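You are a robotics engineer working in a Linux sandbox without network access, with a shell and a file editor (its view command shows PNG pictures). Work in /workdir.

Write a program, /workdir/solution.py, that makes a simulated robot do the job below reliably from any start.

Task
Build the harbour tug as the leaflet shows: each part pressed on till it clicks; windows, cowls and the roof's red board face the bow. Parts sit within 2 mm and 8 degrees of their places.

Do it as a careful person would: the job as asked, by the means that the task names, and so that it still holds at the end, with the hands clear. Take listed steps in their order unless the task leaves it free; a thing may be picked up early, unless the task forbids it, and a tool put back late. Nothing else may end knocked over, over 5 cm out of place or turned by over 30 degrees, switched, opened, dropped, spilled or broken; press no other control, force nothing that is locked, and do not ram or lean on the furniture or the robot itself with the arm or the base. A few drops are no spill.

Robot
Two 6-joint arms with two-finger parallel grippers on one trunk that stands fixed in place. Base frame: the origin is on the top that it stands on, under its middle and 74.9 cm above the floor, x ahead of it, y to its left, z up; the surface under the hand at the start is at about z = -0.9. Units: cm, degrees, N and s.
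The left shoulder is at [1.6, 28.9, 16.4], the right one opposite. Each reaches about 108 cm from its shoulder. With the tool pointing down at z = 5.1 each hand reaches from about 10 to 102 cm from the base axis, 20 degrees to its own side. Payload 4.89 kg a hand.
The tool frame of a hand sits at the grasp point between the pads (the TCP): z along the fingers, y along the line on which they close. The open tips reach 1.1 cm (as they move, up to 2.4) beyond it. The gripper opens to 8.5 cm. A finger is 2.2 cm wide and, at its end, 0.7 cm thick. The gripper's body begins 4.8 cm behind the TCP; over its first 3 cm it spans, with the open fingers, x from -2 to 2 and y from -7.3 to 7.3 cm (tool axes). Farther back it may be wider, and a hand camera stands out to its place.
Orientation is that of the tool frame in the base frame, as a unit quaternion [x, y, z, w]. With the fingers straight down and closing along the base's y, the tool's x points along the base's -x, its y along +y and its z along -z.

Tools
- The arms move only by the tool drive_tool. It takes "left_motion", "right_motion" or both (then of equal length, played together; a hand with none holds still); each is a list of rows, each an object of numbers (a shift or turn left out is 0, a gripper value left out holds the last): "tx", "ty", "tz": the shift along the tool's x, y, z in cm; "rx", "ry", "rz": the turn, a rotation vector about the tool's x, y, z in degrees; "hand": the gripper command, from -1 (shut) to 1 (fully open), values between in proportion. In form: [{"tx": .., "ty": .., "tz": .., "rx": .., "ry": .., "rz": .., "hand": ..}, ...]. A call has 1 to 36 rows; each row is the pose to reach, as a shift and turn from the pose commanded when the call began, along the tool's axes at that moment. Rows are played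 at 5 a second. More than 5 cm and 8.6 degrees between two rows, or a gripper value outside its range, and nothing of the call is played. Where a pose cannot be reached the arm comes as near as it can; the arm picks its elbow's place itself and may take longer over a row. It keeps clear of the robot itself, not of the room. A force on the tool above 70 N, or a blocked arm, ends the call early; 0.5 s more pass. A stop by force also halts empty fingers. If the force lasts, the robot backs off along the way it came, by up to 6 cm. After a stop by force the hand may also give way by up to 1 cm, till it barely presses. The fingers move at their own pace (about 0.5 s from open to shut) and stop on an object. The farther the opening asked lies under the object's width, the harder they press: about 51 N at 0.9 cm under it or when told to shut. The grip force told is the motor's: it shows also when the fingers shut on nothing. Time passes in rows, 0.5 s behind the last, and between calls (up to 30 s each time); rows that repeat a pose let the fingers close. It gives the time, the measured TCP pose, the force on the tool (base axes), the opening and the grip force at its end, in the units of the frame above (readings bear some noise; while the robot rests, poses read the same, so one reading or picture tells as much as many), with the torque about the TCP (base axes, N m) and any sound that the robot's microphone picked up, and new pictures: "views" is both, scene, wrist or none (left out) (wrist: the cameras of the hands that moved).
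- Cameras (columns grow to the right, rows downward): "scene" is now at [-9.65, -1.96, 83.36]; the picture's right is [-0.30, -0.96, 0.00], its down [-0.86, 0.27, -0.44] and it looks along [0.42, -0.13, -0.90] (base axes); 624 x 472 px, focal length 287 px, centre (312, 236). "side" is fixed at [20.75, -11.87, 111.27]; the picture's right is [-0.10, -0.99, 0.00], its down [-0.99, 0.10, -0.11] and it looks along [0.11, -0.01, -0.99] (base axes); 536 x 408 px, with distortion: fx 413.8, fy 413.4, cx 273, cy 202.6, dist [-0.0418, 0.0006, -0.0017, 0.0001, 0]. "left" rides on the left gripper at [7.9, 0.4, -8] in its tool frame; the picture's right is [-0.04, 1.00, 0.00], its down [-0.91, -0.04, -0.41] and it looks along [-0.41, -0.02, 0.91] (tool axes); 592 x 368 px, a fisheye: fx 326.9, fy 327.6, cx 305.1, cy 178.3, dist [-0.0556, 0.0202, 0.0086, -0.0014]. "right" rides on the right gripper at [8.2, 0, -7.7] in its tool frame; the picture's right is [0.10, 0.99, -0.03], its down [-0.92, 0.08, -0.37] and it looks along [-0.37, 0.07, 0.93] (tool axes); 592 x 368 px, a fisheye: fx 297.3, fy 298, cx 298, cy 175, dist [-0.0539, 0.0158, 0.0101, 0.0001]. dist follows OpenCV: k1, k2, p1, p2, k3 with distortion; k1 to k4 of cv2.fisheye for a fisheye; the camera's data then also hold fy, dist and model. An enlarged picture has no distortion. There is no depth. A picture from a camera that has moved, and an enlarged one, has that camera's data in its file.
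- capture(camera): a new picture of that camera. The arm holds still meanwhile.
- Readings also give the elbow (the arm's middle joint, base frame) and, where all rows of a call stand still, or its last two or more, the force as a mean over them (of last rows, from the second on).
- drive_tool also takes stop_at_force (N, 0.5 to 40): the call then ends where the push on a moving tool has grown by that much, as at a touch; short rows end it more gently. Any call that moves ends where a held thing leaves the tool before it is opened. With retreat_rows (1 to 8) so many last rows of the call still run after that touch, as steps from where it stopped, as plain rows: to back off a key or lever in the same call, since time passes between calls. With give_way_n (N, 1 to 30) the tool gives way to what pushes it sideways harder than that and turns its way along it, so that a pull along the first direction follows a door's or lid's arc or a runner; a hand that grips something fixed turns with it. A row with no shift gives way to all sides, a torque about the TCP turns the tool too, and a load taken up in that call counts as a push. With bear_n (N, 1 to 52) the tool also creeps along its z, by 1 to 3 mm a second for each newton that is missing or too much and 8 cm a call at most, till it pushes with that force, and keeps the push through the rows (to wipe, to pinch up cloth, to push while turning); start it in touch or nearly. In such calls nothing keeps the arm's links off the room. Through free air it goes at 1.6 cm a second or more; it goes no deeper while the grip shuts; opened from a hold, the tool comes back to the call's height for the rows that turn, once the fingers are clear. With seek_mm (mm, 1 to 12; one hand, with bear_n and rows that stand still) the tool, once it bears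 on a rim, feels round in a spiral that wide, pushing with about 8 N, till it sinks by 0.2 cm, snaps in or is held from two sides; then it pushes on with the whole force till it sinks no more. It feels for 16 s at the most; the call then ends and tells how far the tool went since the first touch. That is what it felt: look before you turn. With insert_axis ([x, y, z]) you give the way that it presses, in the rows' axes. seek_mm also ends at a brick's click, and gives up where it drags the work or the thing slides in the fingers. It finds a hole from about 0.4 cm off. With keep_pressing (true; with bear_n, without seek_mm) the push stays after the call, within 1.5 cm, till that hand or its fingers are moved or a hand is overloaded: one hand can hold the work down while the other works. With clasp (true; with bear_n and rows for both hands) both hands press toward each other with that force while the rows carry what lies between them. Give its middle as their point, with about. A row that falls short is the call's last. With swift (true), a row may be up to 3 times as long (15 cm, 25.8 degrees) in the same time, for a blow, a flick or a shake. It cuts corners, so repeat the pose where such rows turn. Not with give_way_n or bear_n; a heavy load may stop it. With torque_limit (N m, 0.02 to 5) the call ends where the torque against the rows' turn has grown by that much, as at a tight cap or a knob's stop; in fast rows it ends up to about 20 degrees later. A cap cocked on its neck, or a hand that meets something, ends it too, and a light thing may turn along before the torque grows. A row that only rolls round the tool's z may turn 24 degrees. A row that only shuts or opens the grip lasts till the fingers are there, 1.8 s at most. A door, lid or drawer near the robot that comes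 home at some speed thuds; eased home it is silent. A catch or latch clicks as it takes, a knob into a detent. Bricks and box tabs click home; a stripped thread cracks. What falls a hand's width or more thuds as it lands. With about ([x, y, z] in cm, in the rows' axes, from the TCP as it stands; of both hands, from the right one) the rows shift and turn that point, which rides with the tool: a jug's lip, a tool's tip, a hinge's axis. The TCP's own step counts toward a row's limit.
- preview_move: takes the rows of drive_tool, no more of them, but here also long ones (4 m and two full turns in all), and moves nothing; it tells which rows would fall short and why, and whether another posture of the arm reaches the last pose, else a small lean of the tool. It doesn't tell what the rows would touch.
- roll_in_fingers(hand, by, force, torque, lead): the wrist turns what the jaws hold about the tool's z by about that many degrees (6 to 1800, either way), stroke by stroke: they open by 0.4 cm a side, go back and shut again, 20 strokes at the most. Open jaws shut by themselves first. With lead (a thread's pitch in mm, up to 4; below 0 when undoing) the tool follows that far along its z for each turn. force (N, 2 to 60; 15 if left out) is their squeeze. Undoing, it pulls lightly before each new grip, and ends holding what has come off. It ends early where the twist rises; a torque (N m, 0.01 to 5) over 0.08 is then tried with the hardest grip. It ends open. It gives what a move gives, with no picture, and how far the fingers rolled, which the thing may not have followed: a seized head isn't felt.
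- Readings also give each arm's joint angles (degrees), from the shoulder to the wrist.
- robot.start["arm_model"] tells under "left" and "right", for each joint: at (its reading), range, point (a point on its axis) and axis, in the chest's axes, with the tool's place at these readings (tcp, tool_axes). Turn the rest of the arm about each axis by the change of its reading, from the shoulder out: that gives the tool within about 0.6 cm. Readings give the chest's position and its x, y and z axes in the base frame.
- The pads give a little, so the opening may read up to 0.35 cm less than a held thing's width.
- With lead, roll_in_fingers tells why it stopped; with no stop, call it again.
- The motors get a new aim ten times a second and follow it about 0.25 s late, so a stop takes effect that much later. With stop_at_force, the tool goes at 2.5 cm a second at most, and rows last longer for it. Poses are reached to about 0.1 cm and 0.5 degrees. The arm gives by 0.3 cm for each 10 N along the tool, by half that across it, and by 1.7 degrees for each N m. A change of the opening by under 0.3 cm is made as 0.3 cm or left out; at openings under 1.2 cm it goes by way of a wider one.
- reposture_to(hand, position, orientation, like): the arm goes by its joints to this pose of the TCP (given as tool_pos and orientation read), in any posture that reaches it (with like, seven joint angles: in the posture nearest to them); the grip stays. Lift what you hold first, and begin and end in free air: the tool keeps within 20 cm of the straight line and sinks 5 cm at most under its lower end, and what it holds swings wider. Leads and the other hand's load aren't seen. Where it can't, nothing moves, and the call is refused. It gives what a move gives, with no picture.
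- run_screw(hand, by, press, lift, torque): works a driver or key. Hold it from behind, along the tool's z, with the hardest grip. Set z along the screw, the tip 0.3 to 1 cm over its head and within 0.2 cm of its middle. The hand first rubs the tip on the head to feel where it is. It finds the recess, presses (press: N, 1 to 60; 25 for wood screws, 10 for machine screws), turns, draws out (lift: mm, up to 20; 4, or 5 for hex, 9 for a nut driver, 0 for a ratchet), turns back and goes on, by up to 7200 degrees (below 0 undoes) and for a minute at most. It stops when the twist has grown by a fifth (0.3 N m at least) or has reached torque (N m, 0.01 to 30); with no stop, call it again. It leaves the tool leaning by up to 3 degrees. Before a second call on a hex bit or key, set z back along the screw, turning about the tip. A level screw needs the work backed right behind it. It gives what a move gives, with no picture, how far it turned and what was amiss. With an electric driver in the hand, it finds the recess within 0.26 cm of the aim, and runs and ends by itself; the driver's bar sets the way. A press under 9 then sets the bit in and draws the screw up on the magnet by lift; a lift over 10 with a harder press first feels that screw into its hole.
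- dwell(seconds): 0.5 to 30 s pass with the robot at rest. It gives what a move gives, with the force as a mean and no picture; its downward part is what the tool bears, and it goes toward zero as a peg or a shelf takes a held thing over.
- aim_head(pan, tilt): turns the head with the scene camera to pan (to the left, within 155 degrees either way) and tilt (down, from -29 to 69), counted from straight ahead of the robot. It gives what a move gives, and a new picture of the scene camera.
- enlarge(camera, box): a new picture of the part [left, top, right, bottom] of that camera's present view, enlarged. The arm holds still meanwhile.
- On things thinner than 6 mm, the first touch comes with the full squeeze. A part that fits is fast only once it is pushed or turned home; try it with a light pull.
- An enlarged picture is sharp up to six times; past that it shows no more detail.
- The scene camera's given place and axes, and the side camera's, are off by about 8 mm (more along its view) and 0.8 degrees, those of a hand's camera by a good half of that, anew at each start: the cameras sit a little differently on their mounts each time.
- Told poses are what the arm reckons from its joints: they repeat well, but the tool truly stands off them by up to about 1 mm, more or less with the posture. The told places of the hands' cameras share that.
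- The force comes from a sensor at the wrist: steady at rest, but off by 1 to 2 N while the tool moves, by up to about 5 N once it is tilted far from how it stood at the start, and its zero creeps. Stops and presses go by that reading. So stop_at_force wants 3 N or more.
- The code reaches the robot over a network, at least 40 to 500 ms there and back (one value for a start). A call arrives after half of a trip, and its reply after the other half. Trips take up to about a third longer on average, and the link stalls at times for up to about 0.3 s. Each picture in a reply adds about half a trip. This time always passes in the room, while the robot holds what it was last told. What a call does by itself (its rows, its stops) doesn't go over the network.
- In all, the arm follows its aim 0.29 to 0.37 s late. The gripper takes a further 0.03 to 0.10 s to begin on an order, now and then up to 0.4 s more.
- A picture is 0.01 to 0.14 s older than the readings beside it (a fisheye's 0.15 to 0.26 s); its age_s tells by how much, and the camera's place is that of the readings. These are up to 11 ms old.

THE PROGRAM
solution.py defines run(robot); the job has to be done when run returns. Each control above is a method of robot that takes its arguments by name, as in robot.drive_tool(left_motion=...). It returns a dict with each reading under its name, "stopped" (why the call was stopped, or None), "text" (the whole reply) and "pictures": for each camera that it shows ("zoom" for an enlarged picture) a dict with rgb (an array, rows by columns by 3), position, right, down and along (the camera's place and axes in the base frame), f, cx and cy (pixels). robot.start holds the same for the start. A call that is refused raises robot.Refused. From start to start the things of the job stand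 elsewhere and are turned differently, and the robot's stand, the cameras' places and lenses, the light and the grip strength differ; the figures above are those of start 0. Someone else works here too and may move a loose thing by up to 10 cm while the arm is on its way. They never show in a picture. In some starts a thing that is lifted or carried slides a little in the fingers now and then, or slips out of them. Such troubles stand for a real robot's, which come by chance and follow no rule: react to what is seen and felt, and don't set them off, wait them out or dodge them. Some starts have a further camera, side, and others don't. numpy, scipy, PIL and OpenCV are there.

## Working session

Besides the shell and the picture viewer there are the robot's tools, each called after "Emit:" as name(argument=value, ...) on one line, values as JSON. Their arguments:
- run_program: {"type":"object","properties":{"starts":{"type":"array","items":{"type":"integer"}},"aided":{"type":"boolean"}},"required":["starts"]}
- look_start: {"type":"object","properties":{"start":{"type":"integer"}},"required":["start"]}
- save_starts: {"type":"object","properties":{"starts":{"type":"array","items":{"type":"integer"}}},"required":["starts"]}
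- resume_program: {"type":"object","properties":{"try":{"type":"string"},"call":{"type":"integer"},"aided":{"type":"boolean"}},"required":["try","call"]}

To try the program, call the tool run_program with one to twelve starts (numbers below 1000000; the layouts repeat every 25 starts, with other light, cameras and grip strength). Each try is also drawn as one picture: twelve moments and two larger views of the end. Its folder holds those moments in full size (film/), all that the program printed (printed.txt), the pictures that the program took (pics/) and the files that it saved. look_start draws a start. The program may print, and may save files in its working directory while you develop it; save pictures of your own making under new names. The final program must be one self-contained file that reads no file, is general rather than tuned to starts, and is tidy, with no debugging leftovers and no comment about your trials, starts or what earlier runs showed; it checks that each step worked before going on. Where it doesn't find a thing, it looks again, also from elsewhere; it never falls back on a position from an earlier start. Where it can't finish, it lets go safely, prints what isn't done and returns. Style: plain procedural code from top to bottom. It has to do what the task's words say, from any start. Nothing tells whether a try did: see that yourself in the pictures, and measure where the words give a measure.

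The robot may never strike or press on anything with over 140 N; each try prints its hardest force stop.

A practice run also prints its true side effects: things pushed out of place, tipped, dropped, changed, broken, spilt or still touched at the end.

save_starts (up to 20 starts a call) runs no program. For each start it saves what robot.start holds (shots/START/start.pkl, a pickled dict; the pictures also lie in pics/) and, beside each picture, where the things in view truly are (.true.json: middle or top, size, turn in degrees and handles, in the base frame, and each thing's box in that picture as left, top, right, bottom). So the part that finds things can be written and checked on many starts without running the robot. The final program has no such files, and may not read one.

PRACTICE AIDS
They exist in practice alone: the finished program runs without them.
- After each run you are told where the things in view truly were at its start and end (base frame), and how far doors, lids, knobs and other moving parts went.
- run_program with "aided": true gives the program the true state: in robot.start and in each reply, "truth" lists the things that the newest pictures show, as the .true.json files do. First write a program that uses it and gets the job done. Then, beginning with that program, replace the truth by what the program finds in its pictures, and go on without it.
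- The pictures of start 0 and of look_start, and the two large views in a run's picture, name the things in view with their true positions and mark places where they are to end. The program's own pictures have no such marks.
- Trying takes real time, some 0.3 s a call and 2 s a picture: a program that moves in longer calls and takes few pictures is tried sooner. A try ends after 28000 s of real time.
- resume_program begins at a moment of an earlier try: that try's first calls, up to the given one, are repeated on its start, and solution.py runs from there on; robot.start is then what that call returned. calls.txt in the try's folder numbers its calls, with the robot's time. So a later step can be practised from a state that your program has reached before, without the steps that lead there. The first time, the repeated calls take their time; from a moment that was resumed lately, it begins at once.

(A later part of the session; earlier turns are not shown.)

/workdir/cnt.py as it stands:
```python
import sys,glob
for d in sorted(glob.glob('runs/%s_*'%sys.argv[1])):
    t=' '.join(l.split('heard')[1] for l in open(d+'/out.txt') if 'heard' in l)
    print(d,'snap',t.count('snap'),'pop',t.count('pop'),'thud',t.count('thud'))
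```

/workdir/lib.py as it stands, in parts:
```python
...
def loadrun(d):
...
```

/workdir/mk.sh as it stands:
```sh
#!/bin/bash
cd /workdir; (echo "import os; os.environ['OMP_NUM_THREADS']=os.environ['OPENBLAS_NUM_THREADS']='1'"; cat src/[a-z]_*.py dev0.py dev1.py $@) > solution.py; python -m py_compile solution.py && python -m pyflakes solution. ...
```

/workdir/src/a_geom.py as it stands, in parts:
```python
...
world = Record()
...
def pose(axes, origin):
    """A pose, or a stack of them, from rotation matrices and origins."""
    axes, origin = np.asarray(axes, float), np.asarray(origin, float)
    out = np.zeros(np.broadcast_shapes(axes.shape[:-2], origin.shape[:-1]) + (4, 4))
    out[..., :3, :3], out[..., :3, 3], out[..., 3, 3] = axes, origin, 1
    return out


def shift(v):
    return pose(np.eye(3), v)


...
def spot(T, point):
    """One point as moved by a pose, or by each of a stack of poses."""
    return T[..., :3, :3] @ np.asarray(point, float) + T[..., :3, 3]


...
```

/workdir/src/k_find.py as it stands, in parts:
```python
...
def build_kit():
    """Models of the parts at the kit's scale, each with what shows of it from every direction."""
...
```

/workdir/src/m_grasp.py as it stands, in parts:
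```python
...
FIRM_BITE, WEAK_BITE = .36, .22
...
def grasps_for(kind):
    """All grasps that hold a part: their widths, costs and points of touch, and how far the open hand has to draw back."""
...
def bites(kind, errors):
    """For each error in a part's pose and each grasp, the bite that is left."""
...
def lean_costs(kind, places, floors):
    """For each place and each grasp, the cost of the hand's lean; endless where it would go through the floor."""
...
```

View /workdir/runs/056_start196/film.png

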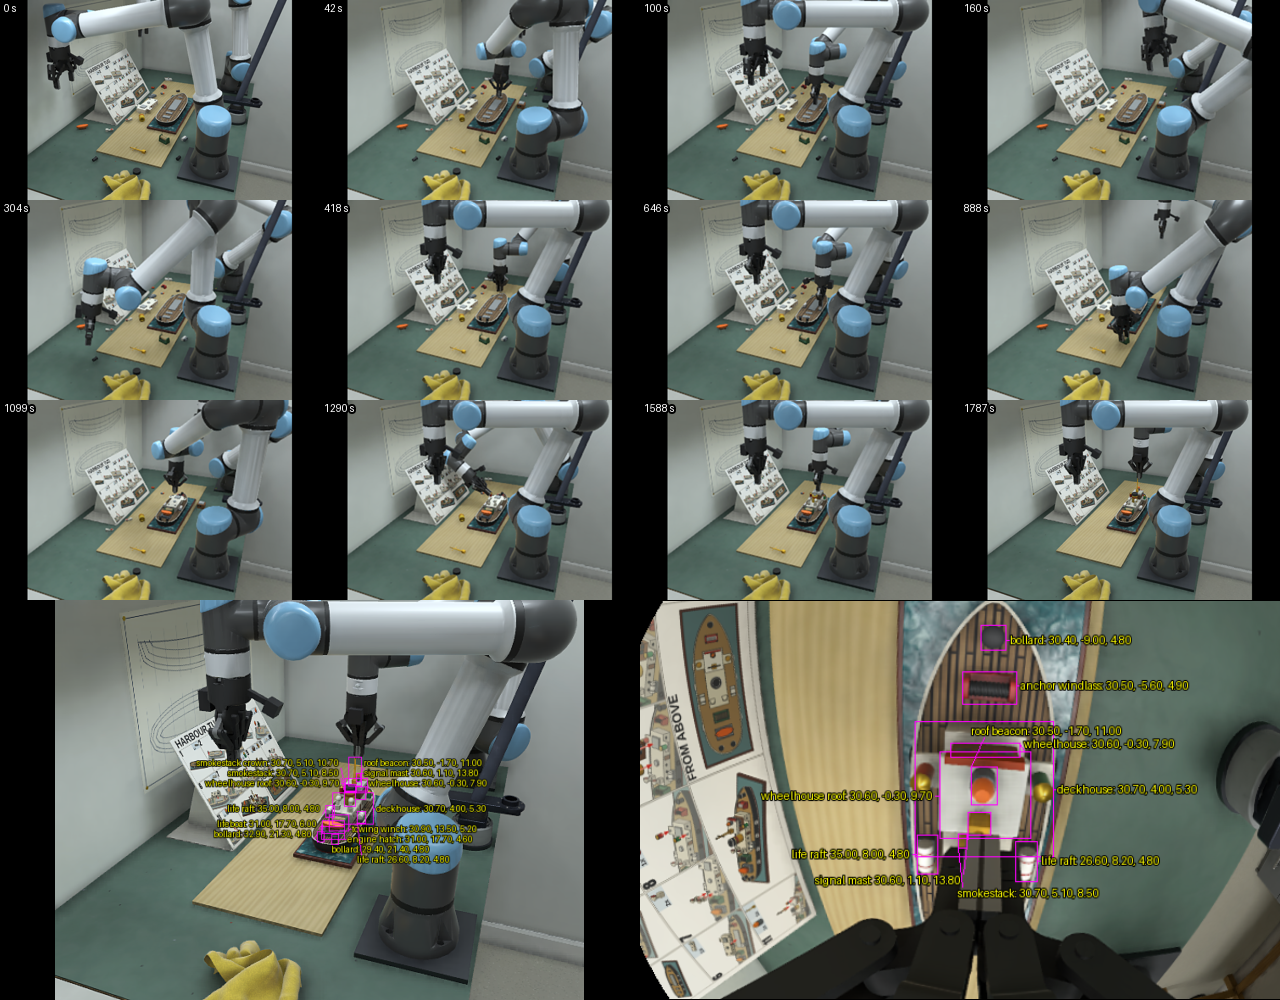

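```bash
cd /workdir && cat src/c_kit.py src/d_model.py; cat lib.py
```

```text
def round_socket(r):
    return turned('hole', [(r, -.012), (r, .05)])


def square_socket(hx, hy):
    return block('hole', hx, hy, -.012, .05)


def side_light(colour):
    return turned(colour, [(.66, 0), (.66, 1.83)]) + turned('brass', [(.69, 1.83), (.69, 1.98), (.19, 2.33)])


PEG, CHAMFER = .59, .125
DECK_HEIGHT, BOARD_HEIGHT = 4.1, .9
HULL_PEGS = (pair(round_peg(.34, -16.33, 1.86, 0)) + round_peg(.34, 15.81, 0, 0)
             + square_peg(.98, 1.96, -12.41, 0, 0) + square_peg(.88, 1.76, -8, 0, 0)
             + pair(square_peg(.88, .35, -2.33, 4.41, 0)) + square_peg(6.37, 2.06, 2.08, 0, 0)
             + square_peg(.54, 1.28, 12.27, 0, 0))
PLINTH = block('brown', 20.3, 7.62, -DECK_HEIGHT, -2.93, .09) + block('water', 19.76, 7.05, -2.93, -2.58, .09)
RAIL = np.array([(-18.28, 0), (-18, 1.67), (-17, 3.32), (-16, 4.18), (-15, 4.69), (-13.5, 5.11), (-12, 5.34),
                 (-8, 5.57), (0, 5.67), (4, 5.57), (7, 5.34), (10, 4.83), (12, 4.28), (14, 3.5), (16, 2.44),
                 (17.5, 1.31), (18.25, .55), (18.38, 0)])
RAIL_HEIGHT, RAIL_WIDTH = .61, .34

# Per kind of part: its solids, the marks that are painted on them, and in how many ways it fits its
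# peg (0 for a round part).
KIT = {
    'bollard': (turned('black', [(.66, 0), (.66, 1.77)]) + turned('black', [(.78, 1.77), (.78, 2.1), (.48, 2.25)]),
                round_socket(.38), 0),
    'life raft': (block('slate', 1.26, .73, 0, .86) + turned('white', [(.71, -1.36), (.71, 1.36)], 'x', (0, 0, 1.55)),
                  pair(turned('red', [(.73, .61), (.73, .77)], 'x', (0, 0, 1.55)), (-1, 1, 1))
                  + square_socket(.93, .42), 2),
    'windlass': (block('red', .98, 1.7, 0, .92) + cheeks('red', [(.92, .92), (.66, 2.2), (.35, 2.42)], 1.32, 1.7)
                 + turned('black', [(.54, -1.32), (.54, 1.32)], 'y', (0, 0, 1.71)),
                 square_socket(.59, 1.32), 2),
    'hatch': (block('slate', 1.55, 2.53, 0, 1.27) + square_peg(.39, 1.27, 0, 0, 1.27),
              pair(block('black', .11, 2.37, 1, 1.31, 1.27), (-1, 1, 1)) + square_socket(1.04, 2.02), 2),
    'winch': (block('green', 1.36, 2.24, 0, .95) + cheeks('green', [(1.28, .95), (1, 2.73), (.63, 3.02)], 1.86, 2.24)
              + turned('rope', [(.8, -1.86), (.8, 1.86)], 'y', (0, 0, 1.98)),
              square_socket(.94, 1.82), 2),
    'lifeboat': (block('brown', .75, 1.64, 0, .73) + block('orange', .02, 2.91, 1.6, 1.94)
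                 + mirrored('orange', [(0, 2.32, 2.25), (0, 2.95, 1.94), (.74, 2.06, 1.94), (1.06, .78, 1.94),
                                       (0, 2.79, 1.15), (.69, 1.96, 1.15), (1, .75, 1.15), (0, 2.18, .73)]),
                 square_socket(.43, 1.33), 2),
    'deckhouse': (block('white', 7.34, 2.73, 0, 2.74) + pair(block('white', 1.26, 1.1, 2.36, 2.74, 4.31, 3.79))
                  + square_peg(1.57, 1.57, 4.51, 0, 2.74) + round_peg(.88, -1.18, 0, 2.74)
                  + pair(square_peg(.35, .35, -5.69, 1.76, 2.74)) + pair(round_peg(.34, 4.31, 4.02, 2.74)),
                  pair(block('brown', .5, .02, .02, 2.17, .34, 2.73)) + square_socket(6.43, 2.12), 1),
    'cowl': (block('white', .62, .62, 0, 1.35) + turned('white', [(.47, 1.35), (.47, 2.7)])
             + turned('white', [(.25, -.6), (.56, -.31), (.63, .2), (.72, .58)], 'x', (0, 0, 3.04)),
             turned('red', [(.63, .55), (.63, .63)], 'x', (0, 0, 3.04)) + square_socket(.41, .41), 1),
    'red light': (side_light('scarlet'), round_socket(.39), 0),
    'green light': (side_light('lime'), round_socket(.39), 0),
    'wheelhouse': (block('teak', 2.14, 2.14, 0, 2.74) + square_peg(1.57, 1.57, 0, 0, 2.74),
                   pair(block('glass', .5, .02, 1.21, 2.27, 1.37, 2.14) + block('glass', .5, .02, 1.21, 2.27, 0, 2.14)
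                        + block('glass', .02, .5, 1.21, 2.27, 2.14, 1.24))
                   + block('glass', .02, .5, 1.21, 2.27, 2.14) + square_socket(1.63, 1.63), 1),
    'smokestack': (turned('yellow', [(1.46, 0), (1.46, 3.91)]) + round_peg(.78, 0, 0, 3.91),
                   turned('red', [(1.48, 2.55), (1.48, 3.32)]) + round_socket(.95), 0),
    'roof': (block('white', 2.54, 2.54, 0, 1.08) + square_peg(.34, .34, -1.47, 0, 1.08) + round_peg(.34, 1.47, 0, 1.08),
             block('red', .24, 2.25, .03, 1.1, 2.32) + square_socket(1.63, 1.63), 1),
    'crown': (turned('black', [(1.57, 0), (1.57, 1.26)]), turned('black', [(1.09, 1), (1.09, 1.28)]) + round_socket(.85), 0),
    'beacon': (turned('slate', [(.7, 0), (.7, 1.27)]) + turned('amber', [(.61, 1.27), (.6, 1.87), (.38, 2.25)]),
               round_socket(.41), 0),
    'mast': (block('yellow', .62, .62, 0, 1.53) + turned('yellow', [(.35, 1.53), (.18, 7.61)], sides=12)
             + turned('yellow', [(.3, 2), (.3, 3.6)], sides=12)
             + turned('brass', [(.24, 7.61), (.24, 8.05), (.17, 8.13)], sides=12)
             + turned('yellow', [(.12, -1.76), (.12, 1.76)], 'y', (0, 0, 5.66), 12),
             square_socket(.41, .41), 2),
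}

# The leaflet's steps: each part, what it stands on, and its place there.
LEAFLET = [
    [('bollard', 'hull', (-16.33, 1.86, 0)), ('bollard', 'hull', (-16.33, -1.86, 0)), ('bollard', 'hull', (15.81, 0, 0))],
    [('life raft', 'hull', (-2.33, 4.41, 0)), ('life raft', 'hull', (-2.33, -4.41, 0))],
    [('windlass', 'hull', (12.27, 0, 0)), ('hatch', 'hull', (-12.41, 0, 0))],
    [('winch', 'hull', (-8, 0, 0)), ('lifeboat', 'hatch', (0, 0, 1.27))],
    [('deckhouse', 'hull', (2.08, 0, 0))],
    [('cowl', 'deckhouse', (-5.69, 1.76, 2.74)), ('cowl', 'deckhouse', (-5.69, -1.76, 2.74))],
    [('red light', 'deckhouse', (4.31, 4.02, 2.74)), ('green light', 'deckhouse', (4.31, -4.02, 2.74))],
    [('wheelhouse', 'deckhouse', (4.51, 0, 2.74)), ('smokestack', 'deckhouse', (-1.18, 0, 2.74))],
    [('roof', 'wheelhouse', (0, 0, 2.74)), ('crown', 'smokestack', (0, 0, 3.91))],
    [('mast', 'roof', (-1.47, 0, 1.08)), ('beacon', 'roof', (1.47, 0, 1.08))],
]


# ---------------------------------------------------------------- models

def faces_and_edges(points):
    """A convex solid's triangles with their planes, and its edges with the two triangles that meet there."""
    hull = ConvexHull(points)
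    edges = [(*np.delete(corners, k), i, j)
             for i, corners in enumerate(hull.simplices) for k, j in enumerate(hull.neighbors[i])
             if i < j and hull.equations[i, :3] @ hull.equations[j, :3] < .9999]
    return hull.simplices, hull.equations, np.array(edges)


def cast(model, start, ends):
    """For each line from start to an end, the share of its length at which it enters each solid."""
    height = model.planes[:, :3] @ start + model.planes[:, 3]
    rate = (ends - start) @ model.planes[:, :3].T + 1e-12
    t = -height / rate
    enter = np.maximum.reduceat(np.where(rate < 0, t, -np.inf), model.first_plane, axis=1)
    leave = np.minimum.reduceat(np.where(rate > 0, t, np.inf), model.first_plane, axis=1)
    return np.where((enter < leave) & (leave > 0), enter, np.inf)


def build_model(solids, scale=1., spacing=.12):
    """Samples a shape's edges and surface, for matching it to pictures."""
    planes, edge, skin, bounds = [], [], [], []
    patch = sum(ConvexHull(points * scale).area for _, points in solids) / 2000
    for number, (_, points) in enumerate(solids):
        points = points * scale
        triangles, faces, edges = faces_and_edges(points)
        planes.append(np.unique(faces.round(4), axis=0))
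        bounds.append((points.min(0), points.max(0)))
        for a, b, i, j in edges:
            along = points[b] - points[a]
            count = int(norm(along) / spacing + RANDOM.random())
            edge += [(*points[a] + along * (k + .5) / count, *unit(along), *faces[i, :3], *faces[j, :3])
                     for k in range(count)]
        a, b, c = points[triangles].swapaxes(0, 1)
        area = norm(np.cross(b - a, c - a), axis=1).cumsum() / 2
        marks = np.arange(.5, area[-1] / patch)
        k = np.searchsorted(area, marks * patch)
        u, v = np.sqrt(marks * .7549 % 1)[:, None], (marks * .5698 % 1)[:, None]
        skin.append(np.c_[a[k] * (1 - u) + u * (b[k] * (1 - v) + c[k] * v), faces[k, :3], 0 * k + number])
    edge, skin = np.array(edge), RANDOM.permutation(np.vstack(skin))
    corners = np.vstack([points for _, points in solids]) * scale
    model = Record(planes=np.vstack(planes), first_plane=np.cumsum([0] + [len(p) for p in planes[:-1]]),
                   solids=[(colour, points * scale) for colour, points in solids], bounds=np.array(bounds),
                   corners=corners[ConvexHull(corners).vertices], middle=(corners.min(0) + corners.max(0)) / 2,
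                   edge=edge[:, :3], tangent=edge[:, 3:6], flanks=edge[:, 6:].reshape(-1, 2, 3))
    model.radius = norm(corners - model.middle, axis=1).max()
    model.crease = angle(model.flanks[:, 0], model.flanks[:, 1]) > 35
    outside = (skin[:, :3] + .005 * skin[:, 3:6]) @ model.planes[:, :3].T + model.planes[:, 3]
    skin = skin[np.maximum.reduceat(outside, model.first_plane, axis=1).min(1) > 0]
    model.skin, model.normal, model.skin_solid = skin[:, :3], skin[:, 3:6], skin[:, 6].astype(int)
    model.area = len(skin) * patch
    return model


import sys,pickle,glob,json,time
import util as U
def loadsrc(upto='z'):
    for f in sorted(glob.glob('src/[a-%s]_*.py'%upto)): exec(compile(open(f).read(),f,'exec'),globals())
loadsrc()
np.set_printoptions(suppress=True,linewidth=200,precision=3)
def mkview(p): return Record(rgb=p['rgb'],f=p['f'],centre=np.array([p['cx'],p['cy']])-.5,pose=U.campose(p),blurs={})
def draw(m,T,v,sz=250,pad=1.15):
    t=trace(m,T,v,.1,most=3000); c=pixels(v,spot(T,m.middle)); r=m.radius*v.f/norm(v.pose[:3,3]-T[:3,3])*pad
    k=sz/(2*r); im=cv2.warpAffine(v.rgb,np.array([[k,0,sz/2-c[0]*k],[0,k,sz/2-c[1]*k]]),(sz,sz),flags=cv2.INTER_CUBIC)
    if t:
        for a in ((t.at-c)*k+sz/2).round().astype(int):
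            if 0<=a.min() and a.max()<sz: im[a[1],a[0]]=(0,255,255)
    return im
def loadrun(d):
    D=pickle.load(open(d+'/log.pkl','rb')); V=[]
    for p in D['log']:
        v=Record(**p); v.blurs={}
        if v.rgb.ndim<3: v.rgb=cv2.imdecode(v.rgb,1)
        v.pose=v.told@D['mount_error'][v.hand]; V.append(v)
    world.__dict__.update({k:x for k,x in D.items() if k!='log'}); model_boat()
    if '018_' in d:
        dz=shift((world.hull[2,3]-world.bench[2,3])*Z); world.bench=dz@world.bench; world.board=dz@world.board; world.room={k:dz@b for k,b in world.room.items()}
    return V
def goto(v):
    world.hull=v.hull; world.held=v.held and Record(**v.held); world.loose=list(getattr(v,'loose',[])); world.hints=[]; world.tried=[]; world.rest=getattr(v,'rest',world.rest); world.daring=0; world.lenience=1; world.trail={h:[] for h in SIDE}
    for i,s in enumerate(world.seats): s.filled=v.done[i] if getattr(v,'done',0) else i<v.filled
    model_boat(); world.reading={}
    for h in SIDE:
        T=tool_at(h,v.joints[h]); world.reading.update({h+'_joint angles':np.insert(v.joints[h],2,0),h+'_width':v.opening,h+'_tool_pos':T[:3,3],h+'_orientation':Rotation.from_matrix(T[:3,:3]).as_quat()})
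def prep(d):
    V=loadrun(d)
    for v in V:
        if not hasattr(v,'joints'): v.joints=getattr(v,'q',None) or {v.hand:joints_for(v.hand,v.tool)}
    world.bench=shift(world.hull[:3,3])@turn(Z,np.degrees(np.arctan(world.hull[1,1]/world.hull[0,1])))
    world.grey={h:peg_grey([v for v in V[1:13] if v.hand==h]) for h in SIDE}; world.tints=dict(TINTS)
    world.seats=[Record(kind=k,filled=False) for s in LEAFLET for k,_,_ in s]; world.loose=[]; world.room.pop('rest',0)
    return V[13:-1 if '015' in d else -3]
NAMES={'towing winch':'winch','engine hatch':'hatch','anchor windlass':'windlass','wheelhouse roof':'roof','signal mast':'mast','roof beacon':'beacon','smokestack crown':'crown','cowl ventilator':'cowl'}
def truth(s):
    out={}
    for f in glob.glob(f'shots/{s%25}/pics/*.true.json'):
        for t in json.load(open(f))['things']: out[tuple(t['centre'])]=dict(t,kind=NAMES.get(t['name'],t['name']))
    return list(out.values())
DS=['runs/016_start0']+[f'runs/015_start{s}' for s in(2,4,20)]+sorted(glob.glob('runs/017_*'))
import resource
resource.setrlimit(resource.RLIMIT_AS,(2500000000,)*2)
```

```bash
cd /workdir && export OMP_NUM_THREADS=1 && grep -n "rests" src/*.py | head -20; ls runs | tail -40 | tr '\n' ' '; (for s in 1 2 3; do timeout 500 python t67.py 055_start196 lifeboat $s; done > /tmp/b1.txt &) ; for s in 4 5 6; do timeout 180 python t67.py 055_start196 lifeboat $s; done | grep 'up-1'; grep 'up-1' /tmp/b1.txt
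```

```text
src/k_find.py:28:        model.rests = resting_poses(model, symmetry == 0)
src/k_find.py:89:    for rest, yaw in product(model.rests, range(0, 360, 10 if model.radius > 3.5 else 20)):
src/k_find.py:138:    ups = world.kit[kind].rests[:, 2, :3]
src/k_find.py:170:    rests = np.concatenate(turn(Z, np.arange(0, 360, 6))[:, None] @ model.rests)
src/k_find.py:172:    rests = np.concatenate([shift((*best.middle[:2], floor)) @ rests for floor in floors])
src/k_find.py:173:    best = max([best] + fit_from(kind, rests, views, level, 7 if is_close else 3), key=worth)
src/m_grasp.py:227:    rests = [like_poses(part.kind, rest)[0] for rest in model.rests if rest[2, 2] > -.5]
src/m_grasp.py:230:    doubts = np.r_[.5 * spot(np.array(rests), model.middle)[:, 2], 3][:, None]
src/m_grasp.py:232:        places = shift(point) @ yaws @ np.array(rests + [as_it_lies])[:, None]
043_start174 043_start175 043_start176 043_start177 043_start178 044_start176 045_start176 046_start176 047_start171 048_start176 049_start176 050_start176 051_start172 052_start171 053_start179 053_start180 053_start181 053_start182 053_start183 053_start184 053_start185 053_start186 053_start187 053_start188 053_start189 053_start190 054_start191 054_start192 054_start193 054_start194 054_start195 054_start196 054_start197 054_start198 054_start199 054_start200 054_start201 054_start202 055_start196 056_start196 ok  055_start196 0.944 8 lifeboat up-1 | l20/64 b0.27 c10.7 up0 | FIT l23/52 b0.55 c3.5 13s
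ok  055_start196 0.944 8 lifeboat up-1 | l58/27 b0.37 c8.7 up0 | FIT l24/52 b0.44 c3.7 5s
ok  055_start196 0.944 8 lifeboat up-1 | r20/64 b0.27 c11.3 up0 | FIT r32/45 b0.59 c3.7 11s
ok  055_start196 0.944 8 lifeboat up-1 | r50/34 b0.34 c10.1 up0 | FIT r54/22 b0.55 c4.1 12s
ok  055_start196 0.944 8 lifeboat up-1 | r21/64 b0.27 c11.5 up0 | FIT r24/52 b0.55 c3.6 11s
ok  055_start196 0.944 8 lifeboat up-1 | r66/19 b0.49 c6.2 up0 | FIT r39/37 b0.54 c3.7 2s
```

```bash
cd /workdir && grep -h "^PLAN .* lifeboat" runs/0{36,38,39,41,43,53}_*/out.txt | awk '{print}' | sed 's/from.*//' | grep -E "up \[[^]]* -(0\.[6-9]|1)" | head -40
```

```text
grep: runs/039_*/out.txt: No such file or directory
```

```bash
cd /workdir && export OMP_NUM_THREADS=1 && sed -n 1,40p src/k_find.py; cat /tmp/b1.txt; grep -h "^PLAN" runs/0*/out.txt | grep lifeboat | sed 's/.* up //; s/\] .*//' | awk '{print $NF}' | sort -n | uniq -c
```

```text
# ---------------------------------------------------------------- finding the parts

ALL_TURNS = pose(Rotation.from_quat(RANDOM.normal(size=(6000, 4))).as_matrix(), np.zeros(3))


def resting_poses(model, is_round):
    """The ways in which a shape can lie on a level floor, with its middle over the origin."""
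    hull, centre, poses = ConvexHull(model.corners), model.skin.mean(0), []
    faces = np.unique(hull.equations.round(3), axis=0)
    for face in faces[np.argsort(-(faces[:, :3] @ centre + faces[:, 3]))]:
        T = swing(face[:3], -Z)
        corners = carry(T, model.corners - centre)
        foot = ConvexHull(corners[corners[:, 2] < corners[:, 2].min() + .025, :2], qhull_options='QJ')
        known = any(abs(angle(T[2, :3], Z) - angle(U[2, :3], Z)) < 16 if is_round else angle(T[2, :3], U[2, :3]) < 16
                    for U in poses)
        if foot.equations[:, 2].max() < .1 * corners[:, 2].min() and not known:
            poses.append(shift(-spot(T, model.middle) * (1, 1, 0) - carry(T, model.corners)[:, 2].min() * Z) @ T)
    return np.array(poses)


def build_kit():
    """Models of the parts at the kit's scale, each with what shows of it from every direction."""
    world.kit = {}
    for kind, (solids, marks, symmetry) in KIT.items():
        model = world.kit[kind] = build_model(solids + marks, world.scale)
        colours = [COLOURS.index(solids[0][0] if colour == 'hole' else colour) for colour, _ in model.solids]
        model.colour = np.array(colours)[model.skin_solid]
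        model.rests = resting_poses(model, symmetry == 0)
        weights = np.maximum(DIRECTIONS @ model.normal[:800].T, 0)
        for weight, direction in zip(weights, DIRECTIONS):
            k = np.flatnonzero(weight)
            weight[k] *= cast(model, 200 * direction, model.skin[k] + .01 * model.normal[k]).min(1) > 1
        shares = weights.cumsum(1) / weights.sum(1, keepdims=True)
        model.shown = np.array([np.searchsorted(share, (np.arange(300) * .618034 + .001) % 1) for share in shares])
        model.shown_area = weights.mean(1) * model.area


def colour_votes(model, T, view, count):
    """For each pose, the mean vote of the pixels that the model would cover, and the area that it would show."""
    local = inv(view.pose) @ T
ok  055_start196 0.944 8 lifeboat up0 | FIT l25/52 b0.55 c4.5 2s
ok  055_start196 0.944 8 lifeboat up0 | FIT l3/74 b0.51 c5.4 2s
BAD 055_start196 0.944 8 lifeboat up-1 | l9/9 b0.52 c31.4 up-1 | r10/10 b0.52 c31.9 up-1 | l10/10 b0.52 c31.8 up-1 | l17/17 b0.54 c31.8 up-1 | r9/9 b0.52 c31.8 up-1 | l9/9 b0.52 c31.4 up-1 87s
      1 -0.97
      1 -0.95
      1 0.03
      2 0.06
      1 0.07
      1 0.09
      3 0.1
      1 0.11
      1 0.14
      1 0.15
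      1 0.2
      1 0.22
      1 0.48
      3 0.91
      5 0.93
      4 0.96
     78 1.
      1 1.24
      1 1.27
      1 1.28
      2 1.31
      1 1.35
      1 1.37
      2 1.41
      1 1.42
      1 1.44
      1 1.45
      1 1.46
      1 1.49
```

```bash
cd /workdir && export OMP_NUM_THREADS=1 && grep "^PLAN" runs/0*/out.txt | grep lifeboat | grep -E " -0.9[57]\]" | cut -c1-220; cat > t68.py <<'E'
from lib import *
V=loadrun('runs/055_start196'); build_kit()
m=world.kit['lifeboat']
for r in m.rests: print(r[2], spot(r,m.middle))
g=grasps_for('lifeboat')
for w in np.unique(g.width):
    k=g.width==w
    print(w,k.sum(),np.unique(np.abs(g.pose[k,:3,1]).round(2),axis=0), g.cost[k].min())
L=lean_costs('lifeboat',shift(0*Z)@m.rests,np.zeros(len(m.rests)))
F=np.isfinite(L); b=bites('lifeboat',np.eye(4)[None])[0]
for w in np.unique(g.width):
    print(w); print((F*(g.width==w)*(b>WEAK_BITE)).astype(int)@F.T.astype(int))
E
python t68.py
```

```text
runs/022_start102/out.txt:PLAN fit none lifeboat [35.03 26.94  1.45] [-0.25  0.04 -0.97]
runs/022_start102/out.txt:PLAN detour lifeboat [35.03 26.94  1.45] up [-0.25  0.04 -0.97] l 7/7 c32.5 play 1.2 slant 0.0 w 3.39 from [35.37 27.23  4.27] to [40.08 31.73  5.56]
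runs/022_start102/out.txt:PLAN fit none lifeboat [38.91 32.    1.41] [-0.32  0.01 -0.95]
runs/022_start102/out.txt:PLAN detour lifeboat [38.91 32.    1.41] up [-0.32  0.01 -0.95] l 41/44v c32.0 play 1.2 slant 0.0 w 3.39 from [40.15 31.55  4.49] to [41.74 33.86  2.98]
[-0.977  0.     0.212  0.693] [0.    0.    0.917]
[0.977 0.    0.212 0.693] [0.    0.    0.917]
[-0.281  0.    -0.96   2.039] [0.    0.    1.025]
[ 0.281  0.    -0.96   2.039] [0.    0.    1.025]
[0.    0.    1.    0.011] [0.    0.    1.068]
1.4164216198101824 9304 [[1. 0. 0.]] -2.721951762425419
2.0018758893317243 35476 [[1. 0. 0.]] -2.1372344786806097
2.1246324297152737 50308 [[0. 0. 1.]] -0.852581370668184
3.0972419419849317 7042 [[0. 1. 0.]] -2.0783628931510467
5.4957158848635075 24288 [[0. 1. 0.]] 1.9438063100135459
1.4164216198101824
[[   0    0    0    0    0]
 [   0    0    0    0    0]
 [   0    0 4941 4941    0]
 [   0    0 4941 4941    0]
 [   0    0    0    0    0]]
2.0018758893317243
[[   0    0    0    0    0]
 [   0    0    0    0    0]
 [   0    0    0    0    0]
 [   0    0    0    0    0]
 [   0    0    0    0 9966]]
2.1246324297152737
[[1060    0    0    0    0]
 [   0 1060    0    0    0]
 [   0    0    0    0    0]
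 [   0    0    0    0    0]
 [   0    0    0    0    0]]
3.0972419419849317
[[ 892    0  357  117    0]
 [   0  894  117  358    0]
 [ 357  117 3474 2477    0]
 [ 117  358 2477 3473    0]
 [   0    0    0    0    0]]
5.4957158848635075
[[2604    0   31    0  955]
 [   0 2404    0   26  891]
 [  31    0  149    8    0]
 [   0   26    8  138    0]
 [ 955  891    0    0 6954]]
```

```bash
cd /workdir && pkill -f t67.py; sleep 1; pkill -f t67.py; sleep 1; pkill -f t67.py; rm -rf keep/src_i; cp -r src keep/src_i; ./mk.sh; wc -l solution.py; df -h . | tail -1
```

```text
2510 solution.py
/dev/vda        252G   17G   65G  21% /
```

Emit:
run_program(starts=[203,204,205,206,207,208,209,210,211,216,221,222])

```text
start 203: the simulator could not run this start; take another

start 204: the simulator could not run this start; take another

start 205: the simulator could not run this start; take another

start 206: the simulator could not run this start; take another

start 207: the simulator could not run this start; take another

start 208: the simulator could not run this start; take another

start 209: the simulator could not run this start; take another

start 210: the simulator could not run this start; take another

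start 211: the simulator could not run this start; take another

start 216: the simulator could not run this start; take another

start 221: the simulator could not run this start; take another

start 222: the simulator could not run this start; take another
```

```bash
cd /workdir; ls runs | tail -15; ls -la runs/057* 2>/dev/null | head -20; free -m; python -m py_compile solution.py && echo compiled
```

```text
054_start202
055_start196
056_start196
057_start203
057_start204
057_start205
057_start206
057_start207
057_start208
057_start209
057_start210
057_start211
057_start216
057_start221
057_start222
runs/057_start203:
total 156
drwxr-xr-x   4 agent agent   4096 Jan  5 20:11 .
drwxr-xr-x 193 agent agent   4096 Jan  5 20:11 ..
drwxr-xr-x   2 agent agent   4096 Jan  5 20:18 .link
-rw-r--r--   1 agent agent   9367 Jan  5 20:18 out.txt
drwxr-xr-x   2 agent agent   4096 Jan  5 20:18 pics
-rw-r--r--   1 agent agent      0 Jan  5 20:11 printed.txt
-rw-r--r--   1 agent agent 128805 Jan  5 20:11 solution.py

runs/057_start204:
total 156
drwxr-xr-x   4 agent agent   4096 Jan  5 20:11 .
drwxr-xr-x 193 agent agent   4096 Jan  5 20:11 ..
drwxr-xr-x   2 agent agent   4096 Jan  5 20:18 .link
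-rw-r--r--   1 agent agent  10294 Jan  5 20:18 out.txt
drwxr-xr-x   2 agent agent   4096 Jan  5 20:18 pics
-rw-r--r--   1 agent agent      0 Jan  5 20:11 printed.txt
-rw-r--r--   1 agent agent 128805 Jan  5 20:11 solution.py

               total        used        free      shared  buff/cache   available
Mem:            3984         433        3239          13         595        3551
Swap:              0           0           0
compiled
```

Emit:
run_program(starts=[212])

```text
start 212: the program ran to its end; ended at 1632 s after 745 calls; force stops 0; side effects: none; picture: runs/058_start212/film.png
truly, at the start (base frame, cm): deckhouse middle [42.7, 1.0, 1.8], turned -79.0 degrees; towing winch middle [48.4, 30.7, 1.6], turned 95.0 degrees; engine hatch middle [41.6, -15.0, 1.0], turned -58.0 degrees; lifeboat middle [28.4, 23.9, 1.2], turned 39.0 degrees; anchor windlass middle [17.2, -21.0, 0.2], turned -13.0 degrees; wheelhouse middle [23.7, -36.2, 1.8], turned -82.0 degrees; wheelhouse roof middle [23.0, -42.7, 0.9], turned -11.0 degrees; signal mast middle [25.6, 48.2, -0.3], turned 86.0 degrees; roof beacon middle [48.5, -25.5, 0.8], turned 100.0 degrees; smokestack middle [17.1, 33.7, 0.7], turned 133.0 degrees; smokestack crown middle [47.7, 46.9, -0.1], turned -12.0 degrees; bollard middle [28.4, 34.2, 0.8], turned -40.0 degrees; bollard middle [31.3, 30.0, 0.8], turned 9.0 degrees; bollard middle [42.6, -40.8, 0.8], turned -95.0 degrees; life raft middle [44.4, 23.6, 0.8], turned 53.0 degrees; life raft middle [32.7, -37.0, 0.8], turned 149.0 degrees
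truly, at the end (base frame, cm): deckhouse middle [29.2, -2.0, 5.8], turned -90.0 degrees; towing winch middle [29.1, 7.9, 5.7], turned 90.0 degrees; engine hatch middle [29.1, 12.3, 5.1], turned -90.0 degrees; lifeboat middle [29.1, 12.3, 6.6], turned 90.0 degrees; anchor windlass middle [29.2, -12.1, 5.4], turned -90.0 degrees; wheelhouse middle [29.2, -6.5, 8.5], turned -90.0 degrees; wheelhouse roof middle [29.2, -6.5, 10.4], turned -90.0 degrees; signal mast middle [29.2, -5.0, 14.7], turned 89.0 degrees; roof beacon middle [29.2, -7.9, 11.8], turned -7.0 degrees; smokestack middle [29.2, -0.9, 9.1], turned -71.0 degrees; smokestack crown middle [29.2, -0.9, 11.4], turned 16.0 degrees; bollard middle [29.2, -15.5, 5.3], turned 8.0 degrees; bollard middle [30.9, 16.2, 5.3], turned 129.0 degrees; bollard middle [27.3, 16.2, 5.3], turned 173.0 degrees; life raft middle [33.5, 2.4, 5.3], turned 89.0 degrees; life raft middle [24.8, 2.3, 5.3], turned -90.0 degrees
The tug is built.
```

```bash
cd /workdir; for d in runs/057_*; do echo $d $(stat -c %y $d/out.txt | cut -c12-19) $(tail -1 $d/out.txt | cut -c1-110); done; python cnt.py 058; grep -c TROUBLE runs/058*/out.txt
```

```text
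runs/057_start203 20:18:33 #91 245.7 slide<pick_up<relay l 9 [47.54, 16.79, 7.73] F [-0.3, 0.3, 0.3] w 1.32
runs/057_start204 20:18:32 #99 287.3 slide<let_go<fill l 5 [29.97, 27.56, 7.28] F [-3.2, -3.7, 1.6] w 2.17
runs/057_start205 20:18:32 GOAL [27.37 19.91 7.28]
runs/057_start206 20:18:35 PLAN fit bollard [43.99 16.51 0.76] up [-0.43 -0.9 0.05] l 26/60 c3.4 play 0.6 slant 0.0 w 1.50 from [44.88
runs/057_start207 20:18:33 photo 38 look<inspect<locate right [ 22.3 -56.01 0.25] [ 30.57 -56.19 17.45] [-37. 8. 128. 103. 113. -30
runs/057_start208 20:18:32 #109 275.4 touch_down<set_on_peg<fill l 14 [30.15, 19.82, 7.49] F [1.2, 6.6, 1.3] w 1.56 stopped in row 11 (l
runs/057_start209 20:18:32 #100 245.1 slide<let_go<fill l 5 [32.13, 5.45, 6.98] F [-1.3, -1.2, 1.3] w 2.19
runs/057_start210 20:18:32 #121 301.4 let_go<fill<build l 1 [30.81, 19.49, 7.85] F [0.6, 0.5, -0.5] w 2.2
runs/057_start211 20:18:33 =====SEAT 1 bollard call 118 cpu 61
runs/057_start216 20:18:30 fit take_hold part sup 0.79 d [ 0.04 -0.04 -0.01] r [-0.3 -0.3 0.2]
runs/057_start221 20:18:31 #107 259.8 slide<pick_up<fill l 9 [16.36, 16.21, 6.14] F [0.3, 0.6, -0.3] w 1.44
runs/057_start222 20:18:32 #115 288.1 approach<take_hold<pick_up l 17 [18.28, 20.55, 2.45] F [-0.1, -1.0, 1.1] w 3.33
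runs/058_start212 snap 20 pop 0 thud 0
0
```

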